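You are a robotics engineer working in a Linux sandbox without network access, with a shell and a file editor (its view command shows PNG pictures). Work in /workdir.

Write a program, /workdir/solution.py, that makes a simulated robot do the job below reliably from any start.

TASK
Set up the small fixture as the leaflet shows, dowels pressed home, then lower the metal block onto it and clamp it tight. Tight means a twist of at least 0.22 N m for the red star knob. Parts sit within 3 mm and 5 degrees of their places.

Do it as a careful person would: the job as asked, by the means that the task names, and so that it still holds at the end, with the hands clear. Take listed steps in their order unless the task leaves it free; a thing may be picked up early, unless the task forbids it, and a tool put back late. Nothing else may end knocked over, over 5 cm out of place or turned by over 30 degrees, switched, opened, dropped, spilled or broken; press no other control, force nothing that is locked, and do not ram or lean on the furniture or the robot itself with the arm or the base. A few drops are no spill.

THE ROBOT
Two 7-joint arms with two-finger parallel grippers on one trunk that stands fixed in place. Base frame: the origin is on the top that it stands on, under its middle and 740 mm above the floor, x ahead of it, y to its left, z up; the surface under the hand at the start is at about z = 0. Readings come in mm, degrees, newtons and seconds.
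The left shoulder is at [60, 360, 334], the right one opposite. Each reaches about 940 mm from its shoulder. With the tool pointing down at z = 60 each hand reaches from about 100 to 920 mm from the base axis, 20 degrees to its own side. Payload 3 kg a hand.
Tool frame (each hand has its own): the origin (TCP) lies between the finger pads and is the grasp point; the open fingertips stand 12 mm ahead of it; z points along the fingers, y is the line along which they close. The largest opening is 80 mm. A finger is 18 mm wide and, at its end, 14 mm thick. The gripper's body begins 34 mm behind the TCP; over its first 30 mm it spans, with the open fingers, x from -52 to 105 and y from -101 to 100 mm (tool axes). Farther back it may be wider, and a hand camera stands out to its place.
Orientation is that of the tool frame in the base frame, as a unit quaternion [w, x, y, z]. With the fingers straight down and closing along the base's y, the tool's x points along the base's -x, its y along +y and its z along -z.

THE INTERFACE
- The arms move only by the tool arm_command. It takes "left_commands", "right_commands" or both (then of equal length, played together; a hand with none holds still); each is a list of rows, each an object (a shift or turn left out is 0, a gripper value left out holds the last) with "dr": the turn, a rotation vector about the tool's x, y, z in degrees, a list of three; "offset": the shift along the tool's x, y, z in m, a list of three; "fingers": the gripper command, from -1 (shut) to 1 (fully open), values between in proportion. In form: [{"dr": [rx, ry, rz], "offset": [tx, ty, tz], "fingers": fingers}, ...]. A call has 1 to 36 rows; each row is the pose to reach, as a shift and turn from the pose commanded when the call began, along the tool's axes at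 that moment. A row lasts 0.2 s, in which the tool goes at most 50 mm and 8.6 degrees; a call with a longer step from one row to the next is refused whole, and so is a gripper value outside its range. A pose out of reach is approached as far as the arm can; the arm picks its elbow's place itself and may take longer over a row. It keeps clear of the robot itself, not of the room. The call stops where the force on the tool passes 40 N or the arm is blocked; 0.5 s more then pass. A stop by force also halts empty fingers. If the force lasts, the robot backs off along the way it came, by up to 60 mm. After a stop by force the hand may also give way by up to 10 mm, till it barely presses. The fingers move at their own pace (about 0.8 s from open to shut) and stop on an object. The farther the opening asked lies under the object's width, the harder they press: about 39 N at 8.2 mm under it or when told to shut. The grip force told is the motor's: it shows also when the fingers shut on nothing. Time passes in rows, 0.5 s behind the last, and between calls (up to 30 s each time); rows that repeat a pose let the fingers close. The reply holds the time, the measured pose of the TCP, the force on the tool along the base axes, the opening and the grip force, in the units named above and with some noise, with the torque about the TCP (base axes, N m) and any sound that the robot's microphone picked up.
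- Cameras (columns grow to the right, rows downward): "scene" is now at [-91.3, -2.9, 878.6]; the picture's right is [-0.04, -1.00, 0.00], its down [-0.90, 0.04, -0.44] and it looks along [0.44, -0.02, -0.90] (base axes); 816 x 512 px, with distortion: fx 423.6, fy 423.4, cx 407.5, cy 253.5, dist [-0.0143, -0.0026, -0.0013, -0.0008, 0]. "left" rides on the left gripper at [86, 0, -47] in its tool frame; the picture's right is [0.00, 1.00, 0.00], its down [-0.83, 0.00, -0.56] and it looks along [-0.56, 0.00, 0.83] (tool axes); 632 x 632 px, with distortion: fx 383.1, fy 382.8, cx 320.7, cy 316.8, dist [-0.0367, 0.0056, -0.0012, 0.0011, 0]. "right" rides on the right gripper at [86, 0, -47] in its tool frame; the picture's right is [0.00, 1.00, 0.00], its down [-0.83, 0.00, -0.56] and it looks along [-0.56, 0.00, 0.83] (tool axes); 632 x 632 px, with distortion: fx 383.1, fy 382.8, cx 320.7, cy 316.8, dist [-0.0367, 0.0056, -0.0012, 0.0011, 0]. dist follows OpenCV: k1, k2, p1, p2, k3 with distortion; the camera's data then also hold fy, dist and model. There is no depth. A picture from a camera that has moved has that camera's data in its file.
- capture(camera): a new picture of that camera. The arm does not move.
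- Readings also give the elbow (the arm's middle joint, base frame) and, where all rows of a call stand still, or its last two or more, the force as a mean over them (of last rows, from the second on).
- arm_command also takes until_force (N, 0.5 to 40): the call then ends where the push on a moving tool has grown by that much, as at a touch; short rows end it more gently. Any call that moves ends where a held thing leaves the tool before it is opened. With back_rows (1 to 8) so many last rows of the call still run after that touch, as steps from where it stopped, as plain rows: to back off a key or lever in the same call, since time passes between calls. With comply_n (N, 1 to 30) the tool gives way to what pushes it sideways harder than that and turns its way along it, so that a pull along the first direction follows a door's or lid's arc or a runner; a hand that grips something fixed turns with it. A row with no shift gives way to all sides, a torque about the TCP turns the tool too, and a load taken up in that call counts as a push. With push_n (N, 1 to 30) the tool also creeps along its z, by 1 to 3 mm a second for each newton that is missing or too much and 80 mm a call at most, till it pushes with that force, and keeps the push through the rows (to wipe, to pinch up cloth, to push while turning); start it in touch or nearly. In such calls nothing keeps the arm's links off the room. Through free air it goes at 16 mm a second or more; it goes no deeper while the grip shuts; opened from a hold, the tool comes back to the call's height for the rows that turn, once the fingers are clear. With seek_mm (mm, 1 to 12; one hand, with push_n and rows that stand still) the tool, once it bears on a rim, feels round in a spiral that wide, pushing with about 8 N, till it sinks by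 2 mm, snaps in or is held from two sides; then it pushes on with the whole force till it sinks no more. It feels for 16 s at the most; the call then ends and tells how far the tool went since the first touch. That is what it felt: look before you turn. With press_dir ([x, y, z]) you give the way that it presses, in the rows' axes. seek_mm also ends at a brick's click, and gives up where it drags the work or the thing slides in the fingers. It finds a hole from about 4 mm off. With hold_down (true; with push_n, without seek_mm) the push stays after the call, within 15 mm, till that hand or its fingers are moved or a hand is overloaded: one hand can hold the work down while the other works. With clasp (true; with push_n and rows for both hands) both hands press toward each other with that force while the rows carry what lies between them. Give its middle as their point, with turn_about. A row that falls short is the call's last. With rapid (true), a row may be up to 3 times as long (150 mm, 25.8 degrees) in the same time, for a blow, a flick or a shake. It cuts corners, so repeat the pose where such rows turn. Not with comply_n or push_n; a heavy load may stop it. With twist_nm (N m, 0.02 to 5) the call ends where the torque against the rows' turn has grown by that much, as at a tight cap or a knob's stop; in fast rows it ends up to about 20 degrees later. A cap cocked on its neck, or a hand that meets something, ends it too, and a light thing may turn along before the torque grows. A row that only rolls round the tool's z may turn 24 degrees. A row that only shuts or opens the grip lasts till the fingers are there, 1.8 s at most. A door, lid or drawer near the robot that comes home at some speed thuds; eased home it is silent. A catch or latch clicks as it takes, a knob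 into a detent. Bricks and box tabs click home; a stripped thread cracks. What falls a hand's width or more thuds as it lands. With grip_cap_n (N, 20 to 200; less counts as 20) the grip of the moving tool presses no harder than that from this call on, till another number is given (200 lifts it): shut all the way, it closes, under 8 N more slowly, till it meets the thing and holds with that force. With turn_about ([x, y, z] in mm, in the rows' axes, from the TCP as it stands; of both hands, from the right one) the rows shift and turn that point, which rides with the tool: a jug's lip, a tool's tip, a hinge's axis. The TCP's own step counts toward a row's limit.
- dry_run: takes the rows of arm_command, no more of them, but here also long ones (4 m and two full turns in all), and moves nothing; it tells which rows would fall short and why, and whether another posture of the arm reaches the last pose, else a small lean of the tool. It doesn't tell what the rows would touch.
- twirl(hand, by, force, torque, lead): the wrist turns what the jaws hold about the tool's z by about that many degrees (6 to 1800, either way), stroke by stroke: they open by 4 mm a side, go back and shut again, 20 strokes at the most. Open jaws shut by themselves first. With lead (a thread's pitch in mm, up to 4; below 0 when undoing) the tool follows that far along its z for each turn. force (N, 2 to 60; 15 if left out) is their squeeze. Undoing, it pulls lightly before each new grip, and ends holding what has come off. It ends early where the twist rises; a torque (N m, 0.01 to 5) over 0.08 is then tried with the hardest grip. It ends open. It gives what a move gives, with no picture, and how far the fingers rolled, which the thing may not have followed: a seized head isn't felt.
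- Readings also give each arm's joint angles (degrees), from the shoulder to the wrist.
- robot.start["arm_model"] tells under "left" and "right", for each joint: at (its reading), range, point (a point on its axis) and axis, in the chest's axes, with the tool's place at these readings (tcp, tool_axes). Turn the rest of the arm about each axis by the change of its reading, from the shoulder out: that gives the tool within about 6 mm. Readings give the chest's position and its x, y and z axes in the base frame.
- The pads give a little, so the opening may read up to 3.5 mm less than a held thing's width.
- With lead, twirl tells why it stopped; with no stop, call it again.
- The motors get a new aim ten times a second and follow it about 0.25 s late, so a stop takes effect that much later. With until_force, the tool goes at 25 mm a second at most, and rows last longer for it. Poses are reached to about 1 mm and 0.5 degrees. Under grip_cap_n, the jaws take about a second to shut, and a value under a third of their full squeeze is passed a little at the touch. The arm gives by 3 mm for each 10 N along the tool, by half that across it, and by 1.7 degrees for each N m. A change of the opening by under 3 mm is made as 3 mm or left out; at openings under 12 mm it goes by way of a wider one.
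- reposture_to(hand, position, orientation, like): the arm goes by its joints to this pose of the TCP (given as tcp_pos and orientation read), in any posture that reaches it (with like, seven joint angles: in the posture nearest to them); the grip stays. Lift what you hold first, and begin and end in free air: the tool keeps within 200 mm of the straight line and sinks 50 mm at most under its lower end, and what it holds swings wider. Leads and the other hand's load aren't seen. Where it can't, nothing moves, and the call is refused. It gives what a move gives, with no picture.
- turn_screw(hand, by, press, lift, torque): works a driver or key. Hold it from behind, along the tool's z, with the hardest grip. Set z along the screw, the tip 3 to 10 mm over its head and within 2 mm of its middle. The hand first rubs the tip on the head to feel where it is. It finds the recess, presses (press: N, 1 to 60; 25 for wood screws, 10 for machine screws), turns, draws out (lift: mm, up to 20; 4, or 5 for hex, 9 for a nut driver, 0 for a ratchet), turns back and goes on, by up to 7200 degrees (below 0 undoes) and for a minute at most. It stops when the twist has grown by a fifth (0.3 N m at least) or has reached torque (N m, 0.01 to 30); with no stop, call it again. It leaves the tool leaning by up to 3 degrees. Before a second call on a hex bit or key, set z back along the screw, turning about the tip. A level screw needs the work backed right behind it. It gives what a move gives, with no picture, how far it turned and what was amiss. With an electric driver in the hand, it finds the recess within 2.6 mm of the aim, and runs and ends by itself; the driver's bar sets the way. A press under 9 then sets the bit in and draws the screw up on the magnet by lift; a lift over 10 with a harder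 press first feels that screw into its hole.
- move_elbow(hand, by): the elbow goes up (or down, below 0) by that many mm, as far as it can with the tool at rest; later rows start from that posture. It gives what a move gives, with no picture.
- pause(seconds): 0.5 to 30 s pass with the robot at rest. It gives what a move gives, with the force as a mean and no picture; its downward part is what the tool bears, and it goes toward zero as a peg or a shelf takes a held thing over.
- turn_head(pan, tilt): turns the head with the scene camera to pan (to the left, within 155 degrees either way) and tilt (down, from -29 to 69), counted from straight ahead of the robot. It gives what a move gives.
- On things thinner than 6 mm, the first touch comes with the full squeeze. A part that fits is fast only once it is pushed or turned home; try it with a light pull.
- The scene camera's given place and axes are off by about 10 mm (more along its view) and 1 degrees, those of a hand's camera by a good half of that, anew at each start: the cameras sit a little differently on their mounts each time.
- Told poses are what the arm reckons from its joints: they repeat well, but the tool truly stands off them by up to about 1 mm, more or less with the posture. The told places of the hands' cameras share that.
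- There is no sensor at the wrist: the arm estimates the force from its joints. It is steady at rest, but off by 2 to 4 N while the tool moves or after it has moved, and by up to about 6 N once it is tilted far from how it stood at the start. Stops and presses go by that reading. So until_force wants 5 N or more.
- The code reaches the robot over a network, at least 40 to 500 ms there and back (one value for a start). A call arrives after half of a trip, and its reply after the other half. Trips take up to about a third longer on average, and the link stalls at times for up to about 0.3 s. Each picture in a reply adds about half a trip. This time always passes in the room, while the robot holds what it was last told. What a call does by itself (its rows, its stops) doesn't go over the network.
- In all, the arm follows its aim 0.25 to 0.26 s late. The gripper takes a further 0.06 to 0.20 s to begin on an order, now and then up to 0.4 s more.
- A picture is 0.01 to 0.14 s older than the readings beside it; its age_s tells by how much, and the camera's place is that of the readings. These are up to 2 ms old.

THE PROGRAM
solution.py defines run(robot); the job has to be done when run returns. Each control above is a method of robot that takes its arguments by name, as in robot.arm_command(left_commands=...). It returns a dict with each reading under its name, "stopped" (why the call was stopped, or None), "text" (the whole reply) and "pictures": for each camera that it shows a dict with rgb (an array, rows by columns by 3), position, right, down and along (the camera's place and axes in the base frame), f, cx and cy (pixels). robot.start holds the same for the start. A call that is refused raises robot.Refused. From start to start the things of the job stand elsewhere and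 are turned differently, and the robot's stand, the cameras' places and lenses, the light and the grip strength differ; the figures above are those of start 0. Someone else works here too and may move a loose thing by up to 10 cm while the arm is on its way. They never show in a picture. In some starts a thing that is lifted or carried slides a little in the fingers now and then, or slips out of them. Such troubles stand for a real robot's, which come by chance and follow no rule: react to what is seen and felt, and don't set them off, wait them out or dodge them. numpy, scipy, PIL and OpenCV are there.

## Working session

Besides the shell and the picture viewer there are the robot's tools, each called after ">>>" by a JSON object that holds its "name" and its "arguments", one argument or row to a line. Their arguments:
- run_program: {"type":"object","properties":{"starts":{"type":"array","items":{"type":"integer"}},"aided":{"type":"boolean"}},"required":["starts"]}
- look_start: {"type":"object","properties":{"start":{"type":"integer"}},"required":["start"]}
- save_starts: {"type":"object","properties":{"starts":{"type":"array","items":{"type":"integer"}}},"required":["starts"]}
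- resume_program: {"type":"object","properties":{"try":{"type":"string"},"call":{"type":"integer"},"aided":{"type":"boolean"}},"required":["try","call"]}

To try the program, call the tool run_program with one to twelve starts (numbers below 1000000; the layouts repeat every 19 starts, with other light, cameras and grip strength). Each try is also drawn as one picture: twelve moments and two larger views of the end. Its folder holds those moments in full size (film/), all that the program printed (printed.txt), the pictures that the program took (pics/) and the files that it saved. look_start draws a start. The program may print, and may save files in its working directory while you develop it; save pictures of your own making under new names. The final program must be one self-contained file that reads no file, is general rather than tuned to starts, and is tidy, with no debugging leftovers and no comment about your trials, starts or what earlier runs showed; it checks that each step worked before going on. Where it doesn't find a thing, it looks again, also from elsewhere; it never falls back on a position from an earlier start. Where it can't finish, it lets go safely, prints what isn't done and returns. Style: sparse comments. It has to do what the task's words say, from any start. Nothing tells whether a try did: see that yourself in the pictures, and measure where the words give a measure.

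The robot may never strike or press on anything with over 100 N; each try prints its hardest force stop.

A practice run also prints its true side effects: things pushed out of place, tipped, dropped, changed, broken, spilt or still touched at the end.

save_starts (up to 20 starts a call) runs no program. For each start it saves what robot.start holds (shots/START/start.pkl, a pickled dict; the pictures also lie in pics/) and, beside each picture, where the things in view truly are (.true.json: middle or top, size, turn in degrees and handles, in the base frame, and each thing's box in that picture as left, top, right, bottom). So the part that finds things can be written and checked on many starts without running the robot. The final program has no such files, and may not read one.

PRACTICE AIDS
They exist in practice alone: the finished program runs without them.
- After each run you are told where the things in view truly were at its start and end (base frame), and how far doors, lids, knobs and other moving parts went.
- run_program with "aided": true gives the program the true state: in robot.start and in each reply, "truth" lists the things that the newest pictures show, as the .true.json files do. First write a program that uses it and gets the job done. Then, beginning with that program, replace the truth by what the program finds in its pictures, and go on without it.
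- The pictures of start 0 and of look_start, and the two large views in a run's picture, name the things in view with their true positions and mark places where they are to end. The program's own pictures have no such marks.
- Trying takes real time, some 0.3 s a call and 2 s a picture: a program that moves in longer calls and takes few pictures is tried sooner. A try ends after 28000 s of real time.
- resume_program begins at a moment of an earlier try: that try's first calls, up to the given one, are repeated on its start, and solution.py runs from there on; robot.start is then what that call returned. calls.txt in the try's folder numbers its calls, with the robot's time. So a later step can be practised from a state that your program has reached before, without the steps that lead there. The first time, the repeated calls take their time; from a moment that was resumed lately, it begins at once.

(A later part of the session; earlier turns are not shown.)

```bash
cd /workdir && cat src/5_*.py
```

```text
# ---------------------------------------------------------------- planning

WIDTHS = {"plate": 56, "block": 56, "strap": 24, "knob": 38, "thin": 12, "thick": 16}
HAND_CORNERS = np.vstack([apply(B, corners(half)) for B, half in PALM])
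ROBOT_POINTS = skin(ROBOT_BOXES, 20)
JAW_SLACK = 16
DOWEL_START = 7.5
FLAT = pose(pitch=-90)
ROUGH_PITCHES = (-45, -35, -27, -22, -12, 0, 20, 35, 45, 50)
BODIES = {name: SHAPES[whole(name)].hull for name in WIDTHS}
BODIES["knob"] = np.vstack([BODIES["knob"], turned((-11.5, 8.5))])


def tip_depth(pitch):
    """How far the pads' lowest corner lies under the TCP."""
    return 12 * np.cos(np.radians(pitch)) + 9 * abs(np.sin(np.radians(pitch)))


def grasps(name):
    """Tool poses in the frame of a part with which it can be fitted: pose, width and cost."""
    floor, width = 1.5 - SHAPES[name].half[0 if name in DOWELS else 2], WIDTHS[name]
    if name in ("plate", "block"):
        for side, pitch, off in itertools.product((1, -1), (0, 15, 30, 40), (0, 12, 18, 24, 30, 38)):
            z = floor + tip_depth(pitch) if name == "plate" else 17
            yield tool((0, -side * off, z), -90 * side, pitch), width, off / 8 + pitch / 40
    elif name == "strap":
        for yaw, pitch, x in itertools.product((0, 180), (0, 20, -12), (0, -10, -20)):
            yield tool((x, 0, floor + tip_depth(pitch)), yaw, pitch), width, abs(x) / 15 + abs(pitch) / 15 + (yaw == 0) / 2
    elif name == "knob":
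        yield tool((0, 0, 4), 0), width, 0
    else:
        # A leaning hand leaves the dowel's -z end free and can stand it upright.
        for pitch in (45, 35, -22):
            at = (tip_depth(90 - abs(pitch)) + DOWEL_START - 12.5, 0, floor + tip_depth(pitch))
            yield FLAT @ tool(at, 180 * (pitch < 0), pitch), width, abs(pitch - 45) / 60


def rough_grasps(name):
    """Tool poses with which a part can be moved about on the table."""
    if name in DOWELS:
        for (yaw, width), pitch in itertools.product(((0, 0), (20, 8), (-20, 8), (90, 28 - WIDTHS[name])), (0, 25, 45, 60)):
            at = (0, 0, 1.5 - SHAPES[name].half[0] + tip_depth(pitch))
            yield FLAT @ tool(at, yaw, pitch), WIDTHS[name] + width, abs(yaw) / 40 + pitch / 40
    elif name == "knob":
        for pitch in (0, 20, 35, 50):
            yield tool((0, 0, 6), 0, pitch), WIDTHS[name], pitch / 30
    else:
        yield from grasps(name)
        for yaw, pitch, x in itertools.product((0, 180), (0, 20, 40, 55), (0, -20, 20, -34, 34)) if name == "strap" else ():
            yield tool((x, 0, tip_depth(pitch) - 4.5), yaw, pitch), WIDTHS[name], abs(x) / 15 + pitch / 15


def hand_fits(T, opening, points):
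    """Whether the hand at T stays off the table, and its fingers off the points."""
    fingers = placed(T, finger_boxes(opening) + finger_boxes(opening + JAW_SLACK))
    return (apply(T, HAND_CORNERS)[:, 2].min() > 4 and min(apply(B, corners(half))[:, 2].min() for B, half in fingers) > 1
            and distance(points, fingers) > 1)


def any_grasps(name, T, points):
    """Tool poses in the frame of a part that lies anyhow, among the points: pose, width and cost."""
    half, up = SHAPES[name].half, T[2, :3]
    if name in ROUND:
        axes = [np.cross(Z, up)] if abs(up[2]) < 0.95 else [pose(yaw=yaw)[:3, 0] for yaw in range(0, 180, 30)]
    else:
        axes = [axis for axis in (X, Y, Z) if half @ axis < 32 and abs(up @ axis) < 0.75]
    pad = np.array(list(itertools.product(range(-8, 9, 2), [0], range(-7, 12, 2))))
    # The pads touch a round part only near its axis.
    low, high, full = ((-4, -4, -4 if name == "knob" else -10), (4, 4, 10), 0.35) if name in ROUND else (-half, half, 1)
    for y, pitch in itertools.product([axis * side / norm(axis) for axis in axes for side in (1, -1)], ROUGH_PITCHES):
        width, first = 2 * (half[0] if name in ROUND else half @ np.abs(y)), Z if abs(y[2]) < 0.5 else X
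        down, grasp, found = y * (up @ y) - up, np.eye(4), []
        grasp[:3, :3] = np.array([np.cross(y, down / norm(down)), y, down / norm(down)]).T @ pose(pitch=pitch)[:3, :3]
        steps = [np.outer(np.linspace(-1, 1, 13) * (np.abs(way) @ half + 3), way) for way in (first, np.cross(y, first))]
        for at in (steps[0][:, None] + steps[1]).reshape(-1, 3):
            touch = apply(shifted(grasp, at), pad)
            overlap = ((touch > low) & (touch < high)).all(1).mean() / full
            if overlap > (0.55 if name in ROUND else 0.35):
                found.append((norm(at) / 15 + 4 * (1 - overlap), shifted(grasp, at)))
        for cost, G in sorted(found, key=lambda pair: pair[0]):
            if distance(SHAPES[name].points, placed(G, PALM)) > 3 and hand_fits(T @ G, width, points):
                yield G, width, cost + abs(pitch) / 40


def turnings(name, T, points):
    """Grasps of a fallen part, each with an attitude in which it can then be set down; the most helpful first."""
    half, found = SHAPES[name].half, {}
    for grasp, width, cost in any_grasps(name, T, points):
        y = grasp[:3, 1]
        first = Z if abs(y[2]) < 0.5 else X
        for up, short in itertools.product((first, -first, np.cross(y, first), np.cross(first, y)), (0, 7, -7, 14, -14)):
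            tipping = np.degrees(np.arctan2(np.abs(np.cross(y, up)) @ half, np.abs(up) @ half))
            key, rest = (*grasp[:3, :3].round(2).flat, *up.round(2)), np.eye(4)
            rest[:3, :3] = pose(pitch=short)[:3, :3] @ np.array([np.cross(y, up), y, up])
            rest[2, 3] = -apply(rest, BODIES[name])[:, 2].min()
            tilt = angle_between((rest @ grasp)[:3, 2], -Z)
            total = cost + 20 * turns_left(name, up) + abs(short) / 4 + tilt / 40
            if abs(short) < tipping / 2 and tilt < 60 and total < found.get(key, [np.inf])[0] and hand_fits(rest @ grasp, width, []):
                found[key] = total, grasp, width, rest
    return [option[1:] for option in sorted(found.values(), key=lambda option: option[0])]


def alike(name, T):
    """The poses in which a lying part looks the same."""
    turns = {"knob": range(0, 360, 36), "thin": (0, 180), "thick": (0, 180)}.get(name, (0,))
    return [moved(T, T[:2, 3], turn) for turn in (turns if lies_right(name, T) else (0,))]


def moved(T, to, turn=0):
    return pose((*to, 0), turn) @ pose((*-T[:2, 3], 0)) @ T


def seats(name):
    """The poses in the fixture in which a part may be let go."""
    if name in DOWELS:
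        return [pose((*SEATS[name][:2, 3], PALLET_TOP + 14 - DOWEL_START), yaw) for yaw in range(0, 360, 15)]
    if name == "knob":
        return [SEATS[name] @ pose(yaw=yaw) for yaw in range(0, 360, 30)]
    return [SEATS[name]]


def looking(target, yaw, pitch, span):
    """The tool pose that aims the hand's camera at a point."""
    camera = tool((0, 0, 0), yaw, pitch) @ CAMERA
    return tool(target - camera[:3, 2] * span - camera[:3, 3], yaw, pitch)


def near(points, centre, radius):
    return points[norm(points - centre, axis=1) < radius]


def links(joints):
    """Points along the forearm and wrist."""
    return np.vstack([np.linspace(joints[3], joints[5], 8), joints[6]])


class Room:
    """What stands around one arm, as boxes and as points."""

    def __init__(self, arm, things, extra):
        self.arm, self.chain = arm, arm.chain
        # A wall may stand close behind the leaflet.
        self.back = (things["leaflet"] @ LEAFLET_BOARD)[0, 3] + 110 if "leaflet" in things else 670
        self.boxes = boxes_of(things)
        self.goods = np.vstack([apply(T, SHAPES[name].points) for name, T in things.items()] + [skin(extra, 20)])
        self.points = np.vstack([self.goods, ROBOT_POINTS])

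    def gap(self, T, opening, load=(), trust=0):
        """The least distance from a hand with its load to anything; the table does not count for the fingers."""
        boxes = placed(T, [*PALM, *load]) + placed(raised(T, 7), finger_boxes(opening))
        outline = apply(T, np.vstack([HAND_CORNERS, *(apply(B, corners(half)) for B, half in load)]))
        goods, robot = (distance(near(points, apply(T, (0, 0, -90)), 240), boxes) for points in (self.goods, ROBOT_POINTS))
        return min(goods, robot + trust, outline[:, 2].min(), self.back - outline[:, 0].max(), 60)

    def arm_is_clear(self, joints, radius=66):
        points = links(joints)
        return min(points[:, 2].min(), distance(points, self.boxes), self.back - points[:, 0].max()) > radius

    def strain(self, poses, opening, lifts=(0, 30, 60), least=4, swing=False):
        """A cost for each pose with its way up: high where it is tight or hard to reach, infinite if impossible."""
        costs, places = np.full(len(poses), np.inf), np.array(poses)[:, :3, 3]
        _, play, joints = self.chain.solve([raised(T, lift) for lift in (lifts[0], lifts[-1]) for T in poses])
        play = play.reshape(2, -1).min(0)
        own, other = (norm(places[:, :2] - self.chain.shoulder[:2] * (1, side), axis=1) for side in (1, -1))
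        # By swinging its elbow, the arm gets nearer to its foot than in a plain posture.
        play = np.maximum(play, 3 * (swing & (own < 330) & (places[:, 2] < 100)))
        across = np.abs(places[:, 1] - self.chain.shoulder[1])
        for k in np.flatnonzero(play > 2):
            if self.arm_is_clear(joints[k]) and self.gap(poses[k], opening) >= least:
                gap = min(self.gap(raised(poses[k], lift), opening) for lift in lifts)
                if gap >= least:
                    costs[k] = 4 * least / gap + 25 / min(play[k], 40) + max(0, across[k] - 480) / 60 + 2 * (other[k] < 290)
        for T in self.arm.tried:
            costs += 1.5 * (np.abs((poses - T) * (60, 60, 60, 1)).max((1, 2)) < 10)
        return costs

    def route(self, a, b, opening, load=()):
        """A way from a to b that rises no higher than it must. A load stays low where it can."""
        # A hand that would pass through a straight wrist turns upright instead.
        sweeps = (self.chain.sweep(a, b, self.arm.joints[6] if a is self.arm.pose else None, blend) for blend in (1, 0.3))
        path = max(sweeps, key=lambda path: np.minimum(self.chain.solve(path)[0][:, 5], 12).mean())
        margins = [min(20, self.gap(raised(T, 300), opening, load, 16)) for T in path]
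        heights = np.array([T[2, 3] for T in path])
        if load:
            heights[1:-1] = heights.min()
        for _ in range(22):
            heights = np.minimum(np.maximum.accumulate(heights), np.maximum.accumulate(heights[::-1])[::-1])
            path = [raised(T, z - T[2, 3]) for T, z in zip(path, heights)]
            _, play, joints = self.chain.solve(path)
            tight = [T[2, 3] < 440 and (self.gap(T, opening, load, 16) < margins[k] or play[k] > 0 and not self.arm_is_clear(joints[k]))
                     for k, T in enumerate(path)]
            if not any(tight):
                break
            heights += 20 * np.array(tight)
        return [raised(T, heights[max(0, k - 1):k + 2].max() - T[2, 3]) for k, T in enumerate(path)] + [b]

    def routes(self, goal, opening, load=()):
        """The direct way from where the arm is, and then ways round."""
        start = self.arm.pose
        yield self.route(start, goal, opening, load)
        asides = [shifted(start, pose(yaw=yaw)[:3, 0] * 100 + 30 * Z) for yaw in (0, 45, -45, 90, -90)]
        for via in [*asides, tool((380, 60 * self.arm.outward, 320), 0), self.arm.home]:
            if self.gap(via, opening, load) > 15 and self.chain.solve([via])[1][0] > 5:
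                yield self.route(start, via, opening, load) + self.route(via, goal, opening, load)

    def escapes(self, opening, load=()):
        """Poses that the arm can reach by its joints, in a plain posture, without touching anything."""
        start = self.arm.pose
        least = min(15, self.gap(start, opening, load, 16) - 2)
        upright = tool(start[:3, 3], heading(start))
        for goal in [raised(T, lift) for lift in (0, 60, 130, 200) for T in (start, upright)] + [self.arm.home]:
            poses, joints, _ = self.chain.forward(self.arm.postures_to(goal, 4))
            if (self.chain.solve([goal])[1][0] > 5 and all(self.arm_is_clear(points, 60) for points in joints)
                    and all(self.gap(T, opening, load, 16) > least for T in poses)):
                yield goal
```

```bash
cd /workdir && sed -n 1,380p src/6_job.py
```

```text
# ---------------------------------------------------------------- the job

STEPS = {"plate": "laying the plate on its pins", "thin": "pressing the thin dowel home", "thick": "pressing the thick dowel home",
         "block": "lowering the block", "strap": "laying the strap on", "knob": "tightening the knob"}
# How far over its seat a part first meets the fixture, how far over it it may be let go, and the push to get it there.
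ENTRIES = {"plate": (PIN_TOP - POST_TOP, 3, 10), "thin": (DOWEL_START, 4, 8), "thick": (DOWEL_START, 4, 8),
           "block": (14, 3, 13), "strap": (STUD_TOP - BLOCK_TOP, 3, 10), "knob": (STUD_TOP - STRAP_TOP, 12, 10)}
TWIST = 0.45


class Workplace:
    """Knows where things are, and moves the arms among them."""

    def __init__(self, robot):
        self.robot = robot
        self.arms = [Arm(robot, side) for side in ("left", "right")]
        self.things = {}
        self.members = alone("fixture")
        self.scene_shift = np.zeros(3)
        self.overview = None
        self.fallen = set()

    def known(self, arm, *without):
        """The poses of all things, the fixture's as this arm reckons it."""
        fixture = self.things.get("fixture") if arm.fixture is None else arm.fixture
        poses = {**self.things, **{name: fixture @ seat for name, seat in self.members.items() if fixture is not None}}
        return {name: T for name, T in poses.items() if name not in (*without, arm.held)}

    def room(self, arm, *without):
        other, = (other for other in self.arms if other is not arm)
        return Room(arm, self.known(arm, *without), placed(other.home, PALM))

    def free_way(self, arm, goal):
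        return next((path for path in self.room(arm).routes(goal, arm.opening, arm.load()) if arm.can_follow(path)), None)

    def move(self, arm, goal):
        """Goes to a pose. An arm that is wound up so that it finds no way first takes a plain posture."""
        arm.raise_elbow()
        path = self.free_way(arm, goal)
        for escape in itertools.islice(self.room(arm).escapes(arm.opening, arm.load()), 0 if path else 1):
            arm.unwind(escape)
            path = self.free_way(arm, goal)
        if path is None:
            raise Trouble(f"the {arm.side} arm finds no way")
        if not arm.follow(path, settle=2):
            raise Trouble(f"the {arm.side} arm was stopped on its way: {arm.stopped}")

    def park(self, arm):
        if norm(arm.pose[:3, 3] - arm.home[:3, 3]) > 10:
            try:
                self.move(arm, arm.home)
            except Trouble:
                arm.follow([raised(arm.pose, max(0, 380 - arm.pose[2, 3]))], until_force=15)
                self.move(arm, arm.home)
            arm.raise_elbow()
            if np.abs(arm.off_plain(arm.home)).max() > 15:
                with contextlib.suppress(self.robot.Refused):
                    arm.unwind(arm.home)

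    def make_way(self, arm):
        for other in self.arms:
            if other is not arm:
                self.park(other)

    def travel(self, arm, goal):
        self.make_way(arm)
        self.move(arm, goal)

    def go_to_best(self, poses, opening, least, arms=None, without=(), costs=0):
        """Takes the arm that suits best to the easiest of the poses."""
        options = []
        for arm in arms or self.arms:
            strain = self.room(arm, *without).strain(poses, opening, (0, 30), least) + costs
            options += [(cost, arm, T) for cost, T in zip(strain, poses) if np.isfinite(cost)]
        for _, arm, T in sorted(options, key=lambda option: option[0])[:40]:
            self.make_way(arm)
            if not arm.can_follow(self.room(arm).route(arm.pose, T, opening)):
                self.park(arm)
                if not arm.can_follow(self.room(arm).route(arm.pose, T, opening)):
                    continue
            arm.set_opening(opening)
            self.travel(arm, T)
            return arm
        raise Trouble("no hand can get there")

    def look_at(self, target, marks=(), pitches=(30, 15, 45, 0), yaws=range(0, 360, 30), span=210, arms=None, without=()):
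        """A hand's picture of a point, from a side where nothing hides the marks."""
        poses = [looking(target, yaw, pitch, span) for pitch in pitches for yaw in yaws]
        boxes = boxes_of(self.known(self.arms[0], *without))
        marks = np.vstack([target, *marks])
        costs = [20 * hidden((T @ CAMERA)[:3, 3], marks, boxes, 2).mean() + k // len(yaws) / 2 for k, T in enumerate(poses)]
        arm = self.go_to_best(poses, 80, 15, arms, costs=np.array(costs))
        return arm, arm.view()

    def notice(self, view, again):
        """Searches a view for the loose things: where they were, if `again`, and then everywhere."""
        finder = Finder(view)
        if "fixture" in self.things:
            finder.explain(boxes_of({name: self.things["fixture"] @ seat for name, seat in self.members.items()}))
        loose = [name for name in FACES if name not in self.things or again and name not in self.members]
        loose = [name for name in loose if name == "fixture" or name not in self.members]
        for name in [name for name in loose if name in self.things]:
            T = finder.find(name, around(self.things[name], 22))
            if T is not None:
                loose.remove(name)
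                finder.explain(boxes_of({name: T}))
        if not again:
            finder.explain(boxes_of(self.things))
        missed = []
        for name in loose:
            T = finder.find(name)
            if T is None:
                missed.append(name)
            else:
                self.things[name] = T
                finder.explain(boxes_of({name: T}))
        return missed

    def scene(self):
        view = View(self.robot.capture(camera="scene")["pictures"]["scene"])
        view.pose = shifted(view.pose, self.scene_shift)
        return view

    def survey(self):
        for arm in self.arms:
            self.park(arm)
        view = self.scene()
        missed = self.notice(view, True)
        self.overview = view, dict(self.things), [B for arm in self.arms for B in arm.body()]
        return missed

    def search(self, name):
        """Looks over the whole mat with the hands' cameras."""
        self.things.pop(name, None)
        for x, y in ((330, -330), (330, 330), (200, 0), (520, -430), (520, 430), (450, 0), (250, -520), (250, 520)):
            try:
                _, view = self.look_at((x, y, 0), span=380)
            except Trouble:
                continue
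            if name not in self.notice(view, False):
                return
        raise Trouble(f"the {name} is nowhere to be seen")

    def calibrate(self, arm):
        """Finds the fixture as this arm reckons it, and how the arm's camera sits."""
        views, guess = [], self.things["fixture"]
        boxes = boxes_of(self.known(arm, "fixture"))
        for yaw, pitch, span in ((0, 30, 280), (45, 15, 280), (-90, 0, 260), (-135, 15, 280), (-45, 10, 260), (-180, 30, 280)):
            try:
                _, view = self.look_at(apply(guess, (31, 0, 10)), (), (pitch,), [heading(guess) + yaw * arm.outward], span, [arm],
                                       ["fixture"])
            except Trouble:
                continue
            for depth in (0, 12, -12, 24, -24):
                view.pose = view.told @ pose((0, 0, depth))
                T = Finder(view).find("fixture", around(guess @ pose((31, 0, 0)), 60))
                if T is not None:
                    T, fits = fit([view], alone("fixture"), T, [20, 20, 20, 1, 1, 3], boxes, (14, 8, 5, 3, 2))
                    if fits > 0.7:
                        views.append((view, T))
                        break
            if len(views) == 4:
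                break
        if len(views) < 3:
            raise Trouble("the fixture is not seen well")
        fixture, mount, misfit = calibrate(views, lying("fixture", *views[0][1][:2, 3], heading(views[0][1])), boxes)
        if misfit > 0.6:
            raise Trouble("the pictures of the fixture disagree")
        arm.fixture, arm.mount = fixture, mount
        shift = np.r_[fixture[:2, 3] - guess[:2, 3], 0]
        self.scene_shift += shift
        self.things = {**{name: shifted(T, shift) for name, T in self.things.items()}, "fixture": fixture}

    def refresh(self, arm, view, *without):
        """Corrects the poses of the loose things that a hand's picture shows."""
        for name, T in self.known(arm, *self.members, *without).items():
            if norm(T[:3, 3] - view.eye) < (600 if name == "leaflet" else 380):
                T, fits = refit(view, name, T, boxes_of(self.known(arm, name)), 7)
                if fits > 0.65:
                    self.things[name] = T

    def inspect(self, name):
        """Finds a part with a hand's camera, with the way round that it lies."""
        if name in self.survey() and name not in self.things:
            self.search(name)
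        for attempt in range(4):
            T = self.things[name]
            marks = apply(T, corners(SHAPES[name].half))
            if name == "block":
                yaws = [heading(T) + side + turn for side in (0, 180) for turn in (0, 20, -20, 35, -35)]
                arm, view = self.look_at(T[:3, 3], marks, (0, -12, 8, -24), yaws, 230, without=[name])
            else:
                arm, view = self.look_at(T[:3, 3], marks, without=[name])
            finder = Finder(view)
            finder.explain(boxes_of({member: arm.fixture @ seat for member, seat in self.members.items()}))
            found = finder.find(name, around(T, 25))
            if found is None:
                finder.explain(boxes_of(self.known(arm, name, *self.members)))
                found = finder.find(name, around(T, 130))
                if found is not None:
                    self.things[name] = found
                    continue
            if found is None:
                if name in self.survey() or attempt:
                    self.search(name)
                continue
            seen = finder.dowel_name(found) if name in DOWELS else name
            if seen != name and seen not in self.members:
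                self.things[name], self.things[seen] = self.things.get(seen), lying(seen, *found[:2, 3], heading(found))
                if self.things[name] is None:
                    self.search(name)
                continue
            self.things[name] = {"block": finder.facing_front, "knob": finder.on_lobe}.get(name, np.array)(found)
            self.refresh(arm, view, name)
            return
        raise Trouble(f"the {name} is not seen well")

    def hunt(self, name, spot, seeds):
        """Looks at a spot from three sides for a part in any attitude. Gives the likeliest pose and the share that fits."""
        half, views = SHAPES[name].half, []
        self.things[name] = pose(spot + (0, 0, half.max() - 10)) @ FACE_FRAMES["+" + "xyz"[half.argmax()]]
        for side in (0, 120, 240):
            with contextlib.suppress(Trouble):
                arm, view = self.look_at(spot + (0, 0, 8), (), (0, 15, -12, 30), range(side - 40, side + 41, 20),
                                         200 + 1.3 * half.max(), without=[name])
                view.pose = self.things["fixture"] @ inv(arm.fixture) @ view.pose
                views.append(view)
        del self.things[name]
        things = {**self.things, **{member: self.things["fixture"] @ seat for member, seat in self.members.items()}}
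        seeds = [T for T in seeds if norm(T[:2, 3] - spot[:2]) < 60]
        return Hunt(views, name, spot, things).find(seeds) if len(views) > 1 else (None, 0)

    def likely_spots(self, name):
        """Where a fallen part may be: where it shows on the mat, where the scene has changed, and out of the head's sight."""
        before, stood, arms = self.overview
        last = self.things.get(name)
        if name not in self.survey():
            yield self.things[name][:3, 3]
        after, stand, arms_now = self.overview
        known = [B for things in (stood, stand) for other, T in things.items() for B in boxes_of({other: T}) if other != "fixture"]
        fixture, size = self.things["fixture"], 2.7 * np.sqrt(np.sort(SHAPES[name].half)[1:].prod())
        if last is not None and last[2, 3] > 45:
            yield last[:3, 3]
        found = changes(before, after, known + arms + arms_now, boxes_of(self.known(self.arms[0], name)))
        for spot, _ in sorted(found, key=lambda pair: abs(np.log(pair[1] / size)) + norm(pair[0] - fixture[:3, 3]) / 300)[:3]:
            yield spot
        if last is not None:
            yield last[:3, 3]
        yield from apply(fixture, [(65, 35, 10), (65, -35, 10), (130, 0, 10), (0, 0, 10)])
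        with contextlib.suppress(Trouble):
            self.search(name)
            yield self.things[name][:3, 3]

    def locate(self, name):
        """Finds a part that has fallen. A dowel mirrors the mat, so a weak match counts if the next spot has none better."""
        seeds = [self.things["fixture"] @ raised(SEATS[name], 3)] + [T for other, T in self.things.items() if other == name]
        overview, tried, found = self.overview, [], []
        for spot in self.likely_spots(name):
            if all(norm(spot - other) > 15 for other in tried):
                tried.append(spot)
                found.append(self.hunt(name, spot, seeds))
                T, share = max(found, key=lambda pair: pair[1])
                if share > (0.38 if len(found) == 2 and name in DOWELS else 0.5):
                    self.things[name] = T
                    self.overview = self.overview[0], dict(self.things), self.overview[2]
                    return T
        self.overview = overview
        raise Trouble(f"the {name} is nowhere to be seen")


class Job(Workplace):
    """Handles the parts."""

    def fittings(self, name):
        """The ways to hold a part so that it can be fitted: cost, arm, grasp, width and seat."""
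        found = []
        for arm in self.arms:
            room = self.room(arm, name)
            for grasp, width, cost in grasps(name):
                strain = room.strain([arm.fixture @ seat @ grasp for seat in seats(name)], width + 8, (0, 30, 60, 90))
                found += [(cost + strain[k], arm, grasp, width, seats(name)[k])
                          for k in strain.argsort()[:3] if np.isfinite(strain[k])]
        return found

    def picks(self, name, poses, ways):
        """Pairs poses of a part with ways to hold it, cheapest first."""
        found = []
        for arm in self.arms:
            pairs = [(way, T) for way in ways if way[1] is arm for T in poses]
            for width in {way[3] for way, _ in pairs}:
                some = [(way, T) for way, T in pairs if way[3] == width]
                strain = self.room(arm, name).strain([T @ way[2] for way, T in some], width + JAW_SLACK, swing=ways[0][4] is None)
                found += [(way[0] + cost, T, *way[1:]) for (way, T), cost in zip(some, strain) if np.isfinite(cost)]
        return sorted(found, key=lambda pick: pick[0])

    def way_to(self, arm, T, width):
        self.make_way(arm)
        arm.raise_elbow()
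        return self.room(arm).route(arm.pose, raised(T, 50), width + JAW_SLACK) + [T]

    def holds(self, name, T, ways, tries=12):
        """The picks of a part at T that the robot says it can go for, cheapest first."""
        asked = dict.fromkeys(self.arms, 0)
        for pick in self.picks(name, alike(name, T), ways):
            _, place, arm, grasp, width, _ = pick
            asked[arm] += 1
            if asked[arm] <= tries and arm.can_follow(self.way_to(arm, place @ grasp, width)):
                yield pick

    def can_carry(self, arm, name, grasp, width, T, goal, over, rise=np.inf, plain=False):
        """Whether the arm can go for the part and take it from T to the goal, rising no more than so much on the way."""
        load = placed(inv(grasp), SHAPES[name].boxes)
        start, end = raised(T @ grasp, 25), raised(goal @ grasp, over)
        on = self.room(arm, name).route(start, end, width, load) + [goal @ grasp]
        return (max(P[2, 3] for P in on) < max(start[2, 3], end[2, 3]) + rise and (not plain or arm.chain.solve(on)[1].min() > 2)
                and arm.can_follow(self.way_to(arm, T @ grasp, width), on))

    def bring(self, name):
        """Picks a part up, first moving it to where it can be taken the right way if need be. Gives arm and seat."""
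        ways = self.fittings(name)
        for _ in range(4):
            self.inspect(name)
            for _, T, arm, grasp, width, seat in self.holds(name, self.things[name], ways):
                if self.can_carry(arm, name, grasp, width, T, arm.fixture @ seat, ENTRIES[name][0] + 25, plain=True):
                    self.pick(arm, name, T, grasp, width)
                    return arm, seat
            for arm in self.arms:
                self.park(arm)
            if not self.carry_off(name, self.shifts(name, ways)):
                self.drag(name)
        raise Trouble(f"the {name} cannot be taken the right way")

    def rough_ways(self, name):
        T = self.things[name]
        found = rough_grasps(name) if lies_right(name, T) else list(any_grasps(name, T, []))[::15]
        return [(cost, arm, grasp, width, None) for grasp, width, cost in found for arm in self.arms]

    def free_spots(self, name, start):
        """Open places on the mat, the best first."""
        points = self.room(self.arms[0], name).points[:, :2]
        radius, rated = norm(SHAPES[name].half), []
        for spot in itertools.product(range(160, 540, 40), range(-440, 441, 40)):
            clear = norm(points - spot, axis=1).min() - radius
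            if clear > 20:
                rated.append((norm(start - spot) / 100 + 6 * max(0, 1 - clear / 100), spot))
        return [spot for _, spot in sorted(rated)]

    def carry_off(self, name, moves):
        """Makes the first of the moves that the arm can make, if possible one that stays low. Tells whether it did."""
        low, any_height = itertools.tee(itertools.islice(moves, 60))
        for some, rise in ((itertools.islice(low, 30), 45), (any_height, np.inf)):
            for arm, grasp, width, T, goal in some:
                if self.can_carry(arm, name, grasp, width, T, goal, 25, rise):
                    self.pick(arm, name, T, grasp, width)
                    self.put_down(arm, goal @ grasp)
                    return True
        return False

    def shifts(self, name, ways):
        """Moves that set a part down where it can be taken in one of the ways."""
        holds = list(itertools.islice(self.holds(name, self.things[name], self.rough_ways(name)), 5))
        ways = sorted(ways, key=lambda way: way[0])[:10]
        for spot in self.free_spots(name, self.things[name][:2, 3])[:40:2] if holds else ():
            turned_ways = self.picks(name, [moved(self.things[name], spot, turn) for turn in range(0, 360, 30)], ways)
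            for cost, place, *_ in turned_ways[:3]:
                for _, T, arm, grasp, width, _ in holds if cost < ways[0][0] + 3 else ():
                    for _, goal, *_ in self.picks(name, alike(name, place), [(0, arm, grasp, width, None)])[:1]:
                        yield arm, grasp, width, T, goal

    def turns(self, name):
        """Moves that set a fallen part down on the open mat, as near to its right attitude as one grasp allows."""
        T = self.things[name]
        spots, onward = self.free_spots(name, T[:2, 3])[:50:5], {}
        for grasp, width, rest in turnings(name, T, near(self.room(self.arms[0], name).points, T[:3, 3], 150)):
            side = tuple(rest[2, :3].round())
            for _, _, arm, *_ in self.holds(name, T, [(0, arm, grasp, width, None) for arm in self.arms]):
                if side not in onward:
                    onward[side] = self.further_turns(name, rest)
                goals = [moved(rest, spot, turn) for spot in spots for turn in range(0, 360, 30)]
                found = self.picks(name, goals, [(0, arm, grasp, width, None)])
```

```bash
cd /workdir && sed -n 380,710p src/6_job.py; cat dev/debug.py; cat dev/bench.py
```

```text
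                found = self.picks(name, goals, [(0, arm, grasp, width, None)])
                later = {id(goal): cost for cost, goal, *_ in self.picks(name, [pick[1] for pick in found], onward[side])[::-1]}
                found.sort(key=lambda pick: pick[0] + later.get(id(pick[1]), 20) + norm(pick[1][:3, 3] - T[:3, 3]) / 100)
                for _, goal, *_ in found[:4]:
                    yield arm, grasp, width, T, goal

    def further_turns(self, name, T):
        """The ways to hold a part that stands at T with which it can be turned nearer to its right attitude."""
        left = turns_left(name, T[2, :3])
        return [(0, arm, grasp, width, None) for grasp, width, rest in (turnings(name, T, []) if left else ())
                if turns_left(name, rest[2, :3]) < left for arm in self.arms][:8]

    def is_seated(self, name, T):
        off = inv(self.things["fixture"] @ SEATS[name]) @ T
        upright = abs(off[2, 2]) if QUARTER_TURNS[name][2] == QUARTER_TURNS[name][3] else off[2, 2]
        return (norm(off[:2, 3]) < 2.5 and -3 < off[2, 3] < (13 if name in ROUND else 2) and upright > np.cos(np.radians(5))
                and (name in ROUND or angle_between(off[:3, 0], X) < 4))

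    def set_right(self, name):
        """Turns a fallen part until it lies on the mat as it should, unless it has fallen into its place."""
        for _ in range(6):
            T = self.locate(name)
            if self.is_seated(name, T):
                self.members[name] = SEATS[name]
                del self.things[name]
            if name in self.members or lies_right(name, T):
                return self.fallen.remove(name)
            helpful, any_turn = itertools.tee(self.turns(name))
            helpful = itertools.takewhile(lambda move: turns_left(name, move[4][2, :3]) < max(1, turns_left(name, T[2, :3])), helpful)
            if not (self.carry_off(name, helpful) or self.carry_off(name, any_turn)):
                self.drag(name)
        raise Trouble(f"the {name} cannot be set right")

    def tows(self, name):
        """Straight tows that take a part through free space to where a hand can grip it, the easiest first."""
        T, room, rough, found = self.things[name], self.room(self.arms[0], name), self.rough_ways(name), []
        for bearing in heading(T) + np.arange(0, 360, 30):
            for length in range(10, 260, 10):
                way = pose(yaw=bearing)[:3, 0] * length
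                if distance(near(room.points, T[:3, 3] + way, 120), boxes_of({name: raised(shifted(T, way), 4)})) < 2:
                    break
                if length % 30 == 10:
                    found += [(length / 60 + pick[0], way) for pick in self.picks(name, alike(name, shifted(T, way)), rough)[:1]]
        for _, way in sorted(found, key=lambda tow: tow[0])[:20]:
            if norm(way) > 20 and any(self.holds(name, shifted(T, way), rough, 2)):
                yield way

    def drag(self, name):
        """Tows a part that no hand can grip into the open, under the shut fingertips."""
        T, half = self.things[name], SHAPES[name].half
        top = apply(T, BODIES[name])[:, 2].max()
        spots = [T[:3, 3] + T[:3, half.argmax()] * half.max() * k for k in (0, 0.3, -0.3, 0.6, -0.6)]
        for way in self.tows(name):
            poses = [tool((*spot[:2], top + tip_depth(pitch)), yaw, pitch) for spot in spots
                     for pitch in (0, 15, 35, 55) for yaw in heading(T) + np.arange(0, 360, 30)]
            options = []
            for arm in self.arms:
                room = self.room(arm, name)
                strain = np.max([room.strain([shifted(P, way * t) for P in poses], 0, swing=True) for t in np.linspace(0, 1, 6)], 0)
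                options += [(cost - (P[:3, 3] - T[:3, 3]) @ way / norm(way) / 20, arm, P)
                            for cost, P in zip(strain, poses) if np.isfinite(cost)]
            for _, arm, P in sorted(options, key=lambda option: option[0])[:8]:
                self.make_way(arm)
                if arm.can_follow(self.room(arm).route(arm.pose, raised(P, 25), 0), [P, shifted(P, way)]):
                    arm.set_opening(0)
                    self.travel(arm, raised(P, 25))
                    arm.follow([raised(P, -4)], 2, until_force=6)
                    arm.follow([arm.pose] * 6 + [shifted(arm.pose, way)], 4, push_n=8, press_dir=(-P[2, :3]).tolist())
                    arm.follow([raised(arm.pose, 40)], 8)
                    self.things[name] = shifted(T, way)
                    return
        raise Trouble(f"the {name} lies where no hand can get at it")

    def pick(self, arm, name, T, grasp, width):
        """Goes down over a part, looking again on the way, and lifts it."""
        others, model = boxes_of(self.known(arm, name)), whole(name) if name in self.fallen else name
        arm.set_opening(width + JAW_SLACK)
        arm.tried.append(T @ grasp)
        self.travel(arm, raised(T @ grasp, 50))
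        if not self.room(arm, name).arm_is_clear(arm.joint_points() - 50 * Z, 57):
            raise Trouble(f"the {arm.side} forearm has no room")
        seen, fits = refit(arm.view(), model, T, others)
        if fits < 0.25:
            raise Trouble(f"the {name} is no longer where it was")
        T = seen
        if not (arm.follow([raised(T @ grasp, 22)], 10, until_force=10) and arm.follow([raised(T @ grasp, 5)], 4, until_force=10)
                and arm.follow([T @ grasp], 3, until_force=10)):
            raise Trouble(f"the fingers met something beside the {name}")
        seen, fits = refit(arm.view(), model, T, others, 1.5)
        if fits < 0.15:
            raise Trouble(f"the {name} is not between the fingers")
        arm.set_opening(0)
        if arm.opening < width - 12 or np.abs(arm.opening + 1 - 2 * SHAPES[name].half).min() > 3:
            arm.set_opening(width + JAW_SLACK)
            raise Trouble(f"the {name} was not gripped well")
        arm.held, arm.grip, arm.gripped = name, self.between_pads(inv(arm.pose) @ T, inv(grasp)), arm.opening
        if not arm.follow([raised(arm.pose, 25)], 8, settle=2):
            raise Trouble(f"the {name} was not lifted")

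    @staticmethod
    def between_pads(grip, planned):
        """A part's pose in the hand, as the closing jaws leave it."""
        off = untwist(grip @ inv(planned))
        return twist(off * (1, 0, 1, 0, 1, 0)) @ planned

    def put_down(self, arm, goal):
        """Sets the held part down on the table, in the attitude that it was to have with the tool at the goal."""
        name, place = arm.held, goal @ arm.grip
        self.travel(arm, raised(goal, 25))
        if name in self.fallen and self.find_grip(arm, arm.view()):
            corrected = place @ inv(arm.grip)
            if hand_fits(corrected, arm.opening, []):
                goal = corrected
        arm.follow([raised(goal, 12), raised(goal, -3)], 2, until_force=8)
        if not arm.holds():
            raise Trouble(f"the {name} slipped out")
        self.things[name] = arm.pose @ arm.grip
        self.let_go(arm)

    def let_go(self, arm):
        arm.set_opening(arm.opening + 10)
        arm.held = None
        arm.follow([raised(arm.pose, 45)], 8)

    def find_grip(self, arm, view):
        """Measures how the part sits in the fingers. Tells whether it was seen."""
        name = arm.held
        spread = [1, 1, 1, 0.3, 2, 0.3] if name in ROUND else [4, 1.5, 4, 0.5, 5, 0.5]
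        members, part, fits = alone(whole(name) if name in self.fallen else name), None, 0
        for slide in (0, -3, 3, -7, 7):
            for side, tilt in itertools.product((0, -2.5, 2.5), (0, -5, 5, -10, 10, -16, 16)) if fits < 0.8 else ():
                start = arm.pose @ pose(CAMERA[:3, 1] * slide + (0, side, 0), pitch=tilt) @ arm.grip
                T, share = fit([view], members, start, spread, (), (9, 6, 3, 2, 1.5), arm.pose)
                if share - abs(tilt) / 300 > fits + 0.02:
                    part, fits = T, share - abs(tilt) / 300
        print("watch", round(fits, 2))
        if fits > 0.35:
            arm.grip = inv(arm.pose) @ part
        return fits > 0.35

    def watch(self, arm):
        """Measures, in one picture, how the part sits in the fingers and where the fixture is."""
        view = arm.view()
        if not (arm.holds() and self.find_grip(arm, view)):
            raise Trouble(f"the {arm.held} does not sit in the fingers")
        return self.fixture_in(arm, view, placed(arm.pose, arm.load()))

    def fixture_in(self, arm, view, boxes):
        boxes = boxes + boxes_of(self.known(arm, *self.members))
        fixture, fits = fit([view], self.members, arm.fixture, [2, 2, 1, 0.15, 0.15, 0.5], boxes)
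        return fixture if fits > 0.5 else arm.fixture

    def lower(self, arm, seat):
        """Lowers the held part to its seat. Where it bears on a rim, it looks again, and then feels for the way in."""
        name = arm.held
        entry, slack, force = ENTRIES[name]
        self.travel(arm, raised(arm.fixture @ seat, entry + 25) @ inv(arm.grip))
        for feels in (0, 2, 2):
            goal = self.watch(arm) @ seat @ inv(arm.grip)
            if all(arm.follow([raised(goal, entry + height)], 5, settle=2, until_force=12) for height in (12, 6, 3)):
                for feel in range(feels + 1):
                    if feel:
                        arm.command([{}] * 3, push_n=8, seek_mm=4, press_dir=(-arm.pose[2, :3]).tolist())
                        goal[:2, 3] = arm.pose[:2, 3]
                    arm.follow([raised(goal, -2 * (name not in DOWELS))], 1.5, until_force=force)
                    short = arm.pose[2, 3] - goal[2, 3]
                    print("short", round(short, 1))
                    if arm.holds() and short < slack:
                        return raised(seat, short if name in ROUND else 0)
            if not arm.holds():
                raise Trouble(f"the {name} slipped out")
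            arm.follow([raised(arm.pose, goal[2, 3] + entry + 25 - arm.pose[2, 3])], 5, settle=2)
        raise Trouble(f"the {name} does not go home")

    def measure(self, arm, name, seat):
        """How far a part is off a seat, along the fixture's axes, by the hand's picture. None if it is not there."""
        view = arm.view()
        fixture = self.fixture_in(arm, view, boxes_of({name: arm.fixture @ seat}))
        T, fits = max((fit([view], alone(name), fixture @ raised(seat, lift), [2, 2, 4, 1, 1, 1], boxes_of(self.known(arm, name)))
                       for lift in (0, -3, 3)), key=lambda found: round(found[1], 1))
        T = inv(fixture) @ T
        print("check", name, T[:3, 3] - seat[:3, 3], round(angle_between(T[:3, 2], seat[:3, 2]), 1), round(fits, 2))
        return T[:3, 3] - seat[:3, 3] if fits > 0.4 and angle_between(T[:3, 2], seat[:3, 2]) < 4 else None

    def confirm(self, arm, name, seat, slack=3):
        for again in (False, True):
            if again:
                arm, _ = self.look_at(apply(arm.fixture, seat[:3, 3]), pitches=(15, 0, 30), without=[name])
            off = self.measure(arm, name, seat)
            if off is not None and norm(off[:2]) < 2.5 and abs(off[2]) < slack:
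                return
        raise Trouble(f"the {name} is not at its place")

    def go_over(self, point, opening, name):
        """Sets a hand upright 25 mm over a point of the fixture. Gives the arm and the tool's pose at that point."""
        poses = [tool(apply(self.things["fixture"], point + (0, 0, 25)), yaw) for yaw in range(0, 360, 30)]
        arm = self.go_to_best(poses, opening, 10, without=[name])
        return arm, tool(apply(arm.fixture, point), heading(arm.pose))

    def press(self, name):
        """Presses a dowel home with the shut fingertips, giving way to what pushes them sideways."""
        arm, goal = self.go_over(SEATS[name][:3, 3] + (0, 0, 14 + tip_depth(0)), 0, name)
        arm.follow([raised(goal, 13)], 4, settle=3)
        rest = arm.force
        arm.follow([raised(goal, 5)], 1.5, settle=3)
        for _ in range(16):
            push, short = arm.force - rest, arm.pose[2, 3] - goal[2, 3]
            if arm.stopped or short < -3 or short < 1.5 and push[2] > 24:
                break
            arm.follow([shifted(arm.pose, (*0.13 * push[:2], -6 if push[2] > 34 else -1.2))], 3, settle=3)
        short = arm.pose[2, 3] - goal[2, 3]
        arm.follow([raised(arm.pose, 40)], 8)
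        if short < -3:
            self.things[name] = arm.fixture @ self.members.pop(name)
            raise Trouble(f"the {name} is not in its hole")
        if short > 1.5:
            raise Trouble(f"the {name} is not pressed home")

    def tighten(self):
        """Runs the knob down the stud until it takes the twist."""
        arm, goal = self.go_over(SEATS["knob"][:3, 3] + (0, 0, 15), 58, "knob")
        off = self.measure(arm, "knob", raised(SEATS["knob"], 5))
        if off is None:
            raise Trouble("the knob is not seen on the stud")
        arm.follow([raised(goal, max(off[2], -5) - 6)], 4, until_force=12)
        for _ in range(9):
            arm.read(self.robot.twirl(hand=arm.side, by=720, force=20, torque=TWIST / 2, lead=1.25))
            if arm.stopped and self.takes_twist(arm):
                arm.follow([raised(arm.pose, 45)], 8)
                return self.confirm(arm, "knob", SEATS["knob"])
        raise Trouble("the knob does not get tight")

    def takes_twist(self, arm):
        """Turns the knob on in small steps. Tells whether the twist rose to its mark."""
        rest, twists, start = [], [0, 0, 0], arm.pose
        for _ in range(3):
            arm.read(self.robot.pause(seconds=0.5))
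            rest.append(arm.moment[2])
        arm.set_opening(0)
        while len(twists) < 30 and np.mean(twists[-3:]) < TWIST and not arm.stopped:
            arm.command([{"dr": [0, 0, 2]}] * 4)
            twists.append(arm.moment[2] - np.mean(rest))
        print("twists", np.round(np.array(rest) * 100), np.round(np.array(twists[3:]) * 100))
        arm.set_opening(58)
        arm.follow([start])
        return np.mean(twists[-3:]) >= TWIST

    def mount(self, name):
        if name in self.fallen:
            self.set_right(name)
        if name not in self.members:
            arm, seat = self.bring(name)
            seat = self.lower(arm, seat)
            self.let_go(arm)
            self.confirm(arm, name, seat, 7 if name in ROUND else 3)
            self.members[name] = SEATS[name]
            del self.things[name]
        if name in DOWELS:
            self.press(name)
        elif name == "knob":
            self.tighten()

    def recover(self, name):
        """Frees the hands after a step that went wrong. The part may then lie anyhow."""
        if name not in self.members:
            self.fallen.add(name)
        for arm in self.arms:
            arm.read(self.robot.pause(seconds=0.5))
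            if not arm.holds():
                arm.held = None
            if arm.pose[2, 3] < 250:
                arm.follow([raised(arm.pose, 30 if arm.held else 60)], 8)
            if arm.held:
                self.put_down(arm, self.things[arm.held] @ inv(arm.grip))

    def prepare(self):
        """Finds the fixture with the head's camera, and then exactly with each hand's."""
        for arm in self.arms:
            arm.follow([raised(arm.pose, arm.home[2, 3] - arm.pose[2, 3])])
        self.survey()
        for pan, tilt in ((0, 62), (0, 52), (12, 66), (-12, 66)):
            if not {"fixture", "leaflet"} <= self.things.keys():
                self.robot.turn_head(pan=pan, tilt=tilt)
                self.survey()
        if "fixture" not in self.things:
            raise Trouble("the fixture is nowhere to be seen")
        for arm in self.arms:
            self.calibrate(arm)

    def persist(self, step, remedy, tries):
        """Repeats a step until it works, with a remedy after each failure."""
        for attempt in range(tries):
            try:
                if attempt:
                    remedy()
                return step()
            except (Trouble, self.robot.Refused) as trouble:
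                print("Trouble:", trouble)
        raise Trouble("giving up")

    def stand_down(self):
        """Sets down what a hand still holds, and takes both hands clear."""
        for arm in self.arms:
            if arm.holds():
                with contextlib.suppress(Trouble, self.robot.Refused):
                    self.put_down(arm, self.things[arm.held] @ inv(arm.grip))
            with contextlib.suppress(Trouble, self.robot.Refused):
                if arm.held:
                    arm.follow([raised(arm.pose, 10 - arm.pose[2, 3])], 4, until_force=8)
                    self.let_go(arm)
                self.park(arm)

    def work(self):
        to_do = list(STEPS)
        with contextlib.suppress(Trouble):
            self.persist(self.prepare, self.things.clear, 3)
            for name in STEPS:
                self.persist(lambda: self.mount(name), lambda: self.recover(name), 10)
                to_do.remove(name)
        self.stand_down()
        print("Not done: " + ", ".join(STEPS[name] for name in to_do) if to_do else "Done: the block is clamped.")


def run(robot):
    Job(robot).work()
import pickle, time, functools
np.set_printoptions(suppress=True, precision=1, linewidth=200)
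NAMES = {'pallet plate': 'plate', 'metal block': 'block', 'clamp strap': 'strap', 'thin dowel': 'thin', 'thick dowel': 'thick',
         'red star knob': 'knob', 'leaflet': 'leaflet', 'dowel holder': 'holder'}
DBG = dict(n=0, depth=0, job=None, stack=[], calls=0, clock=0)
_LOG = open('log.txt', 'w'); _print = print
def _log(*a): _print(' ' * DBG['depth'], *a, file=_LOG, flush=True)
def print(*a):
    _log('PRINT', *a)
    if str(a[0]).startswith(('Trouble', 'Not', 'Done')): _print(*a)
def _short(x):
    if isinstance(x, Arm): return x.side
    if isinstance(x, np.ndarray) and x.shape == (4, 4): return f'<{x[:3, 3]} y{heading(x):.1f}>'
    if isinstance(x, np.ndarray) and x.shape == (3,): return str(x)
    if isinstance(x, tuple): return '(' + ', '.join(_short(y) for y in x) + ')'
    return str(x)[:40] if isinstance(x, (str, int, float, bool, type(None), np.floating)) else type(x).__name__
class _Robot:
    def __init__(s, r): s.r = r; s.start = r.start; s.Refused = r.Refused
    def __getattr__(s, k):
        f = getattr(s.r, k)
        def g(**kw):
            DBG['calls'] += 1
            try: r = f(**kw)
            except s.Refused as e: _log('REFUSED', k, e); raise
            DBG['clock'] = r.get('clock', DBG['clock'])
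            if k == 'dry_run':
                if 'fall short' in r['text']: _log('dry_run:', r['text'][:200].replace('\n', ' '))
            elif k == 'capture':
                DBG['n'] += 1; cam = kw['camera']; job = DBG['job']; arm = next((a for a in job.arms if a.side == cam), None)
                tag = [t for t in DBG['stack'] if t not in ('look_at',)][-1:]
                d = dict(pic=r['pictures'][cam], truth=r.get('truth'), things=dict(job.things), members=dict(job.members), shift=job.scene_shift)
                if arm: d.update(mount=arm.mount, tool=arm.pose, opening=arm.opening, fixture=arm.fixture, held=arm.held, grip=arm.grip)
                pickle.dump(d, open(f"{DBG['n']:03d}_{cam[0]}_{''.join(tag)}.pkl", 'wb'))
                t = [(t['centre'], t['yaw'], t['tilt']) for t in r.get('truth') or [] if NAMES.get(t['name']) == DBG.get('part')]
                _log(f"pic {DBG['n']:03d} {cam} #{DBG['calls']}", *t)
            else:
                h = kw.get('hand') or ('left' if 'left_commands' in kw else 'right')
                extra = [l for l in r['text'].split('\n') if not l.startswith(('left_', 'right_', 'chest', 'head', 'clock', 'left joints', 'right joints', 'stops so far', 'hardest press'))]
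                _log(f"#{DBG['calls']} t{DBG['clock']:.0f} {k[:6]} {h[0]}", np.array(r[h + '_tcp_pos']), 'f', np.array(r[h + '_contact_force']), 'o', r[h + '_gripper_width'], 'q', np.round(r[h + '_joint angles']).astype(int),
                     {a: b for a, b in kw.items() if not a.endswith('commands') and a not in ('hand', 'position', 'orientation', 'like')} or '', ' | '.join(extra)[:330].replace('; the commanded pose now lies on the row\'s line, as far along as the tool got', '').replace('the force on the tool changed by as much as was asked', 'TOUCH'))
            return r
        return g
def _trace(cls, names):
    for n in names.split():
        if not hasattr(cls, n): continue
        def wrap_(f, n=n):
            def g(self, *a, **k):
                if n == 'mount':
                    DBG['part'] = a[0]
                    state = dict(things=self.things, members=self.members, scene_shift=self.scene_shift, arms=[(x.mount, x.fixture) for x in self.arms], start={k: v for k, v in self.robot.start.items() if k != 'pictures'})
                    pickle.dump(state, open(f"state_{a[0]}_{DBG['calls']}.st", 'wb'))
                _log('>', n, *map(_short, a[:3])); DBG['depth'] += 1; DBG['stack'].append(n)
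                try:
                    r = f(self, *a, **k)
                    if r is not None and n not in ('look_at', 'go_to_best'): _log('=', r if n == 'survey' else _short(r))
                    if n == 'calibrate': _log(untwist(a[0].fixture), untwist(a[0].mount))
                    if n == 'inspect': _log(_short(self.things[a[0]]))
                    if n in ('pick', 'watch'): _log('grip', a[0].grip[:3, 3], a[0].grip[:3, 2] * 100)
                    return r
                finally: DBG['depth'] -= 1; DBG['stack'].pop()
            return g
        setattr(cls, n, wrap_(getattr(cls, n)))
_trace(Job, 'survey search calibrate inspect bring carry_off drag pick put_down let_go watch lower press mount recover tighten confirm locate hunt turn_over set_right')
_fit = fit
def fit(view, members, T, *a, **k):
    U, q = _fit(view, members, T, *a, **k)
    if DBG['stack'] and (DBG['stack'][-1] in ('pick',) or DBG['stack'][-1] == 'watch' and 'fixture' in members):
        _log('fit', '+'.join(members), U[:3, 3] - T[:3, 3], untwist(inv(T) @ U)[3:], 'q %.2f' % q, 'at', U[:3, 3])
    return U, q
_best = Hunt.best
def _best2(self, seeds, leaning):
    T, q = _best(self, seeds, leaning); _log('PRINT best', leaning, _short(T), T is not None and T[2, :3] * 100, 'q %.2f' % q); return T, q
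Hunt.best = _best2
_init = Job.__init__
def _init2(self, robot):
    DBG['job'] = self; _init(self, _Robot(robot))
Job.__init__ = _init2

_work = Job.work
def _work2(self):
    if self.robot.start['clock'] < 1: return _work(self)
    path = open('/workdir/dev/resume.txt').read().strip()
    st = pickle.load(open(path, 'rb'))
    self.things, self.members, self.scene_shift = st['things'], st['members'], st['scene_shift']
    for a, (m, f) in zip(self.arms, st['arms']): a.mount, a.fixture = m, f
    self.prepare = self.survey
    first = path.split('state_')[1].split('_')[0]
    global STEPS
    STEPS = {k: STEPS[k] for k in list(STEPS)[list(STEPS).index(first):]}
    _work(self)
Job.work = _work2
# offline planner benchmark: bench.py srcdir [starts...]
import pickle,glob,re,sys,time,json
import numpy as np
exec(''.join(open(f).read()+'\n' for f in sorted(glob.glob(sys.argv[1]+'/[1-9]_*.py'))))
np.set_printoptions(suppress=True,precision=0,linewidth=200)
NAMES={'pallet plate':'plate','metal block':'block','clamp strap':'strap','thin dowel':'thin','thick dowel':'thick','red star knob':'knob','leaflet':'leaflet','dowel holder':'holder'}
class R:
    class Refused(Exception): pass
    def dry_run(s,**k): return {'text':''}
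def layout(s):
    "things as the program saw them in some earlier run"
    best={}
    for f in sorted(glob.glob(f'runs/02*_start{s}/state_plate*')+glob.glob(f'runs/018_start{s}/state_plate*')):
        st=pickle.load(open(f,'rb'))
        if len(st['things'])>=len(best) and int(f.split('_')[-1][:-3])<70: best=st['things']
    th={}
    for c in ['right','left','scene']:
        for t in json.load(open(f'shots/{s}/pics/000_{c}.true.json'))['things']: th[NAMES.get(t['name'])]=t
    things=dict(best)
    if 'holder' in th: things['fixture']=pose((th['holder']['centre'][0]-90,th['holder']['centre'][1]-220,0))
    for n,t in th.items():
        if n and n!='leaflet': things[n]=lying(n,*t['centre'][:2],t['yaw']+(0 if n in ('thin','thick') else 90))
    if 'leaflet' not in things and 'leaflet' in th: things['leaflet']=pose((*th['leaflet']['centre'][:2],0),th['leaflet']['yaw']+90)@pose((-76,0,0))
    return things
def job(s):
    r=R(); r.start=pickle.load(open(f'shots/{s}/start.pkl','rb')); j=Job(r); j.things=layout(s)
    for a in j.arms: a.fixture=j.things['fixture']; a.pose=a.home; a.joints=a.chain.solve([a.home])[0][0]; a.opening=80
    return j
class Got(Exception): pass
def plan(j,name):
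    ways=j.fittings(name); out=[]
    for _ in range(4):
        for c,T,arm,grasp,width,seat in j.holds(name,j.things[name],ways):
            if j.can_carry(arm,name,grasp,width,T,arm.fixture@seat,ENTRIES[name][0]+25,plain=True):
                q=arm.chain.solve([T@grasp,arm.fixture@seat@grasp])[0]
                return out+[f'{arm.side[0]}{c:.0f}'+(f'(q6 {q[:,5].min():.0f})' if q[:,5].min()<15 else '')]
        got={}
        j.pick=lambda arm,n,T,g,w: got.update(arm=arm,T=T,g=g)
        j.put_down=lambda arm,goal: got.update(goal=goal)
        if j.carry_off(name,j.shifts(name,ways)):
            P=got['goal']@inv(got['g']); out.append(f"shift{got['arm'].side[0]}{norm(P[:2,3]-got['T'][:2,3]):.0f}"); j.things[name]=P
        else:
            j.travel=lambda arm,T: None
            for a in j.arms: a.set_opening=lambda o: None; a.follow=lambda *a,**k: True
            p=j.things[name][:2,3].copy()
            try: j.drag(name); out.append(f'DRAG{norm(j.things[name][:2,3]-p):.0f}')
            except Trouble: return out+['NONE']
    return out+['GIVEUP']
if __name__=='__main__':
    for s in map(int,sys.argv[2:] or range(19)):
        j=job(s); t0=time.time(); line=[]
        for name in ('plate','thin','thick','block','strap','knob'):
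            if name in j.things: line.append(name+':'+'>'.join(plan(j,name))); del j.things[name]
            j.members[name]=SEATS[name]
        print(s,' '.join(line),f'{time.time()-t0:.0f}s',flush=True)
```

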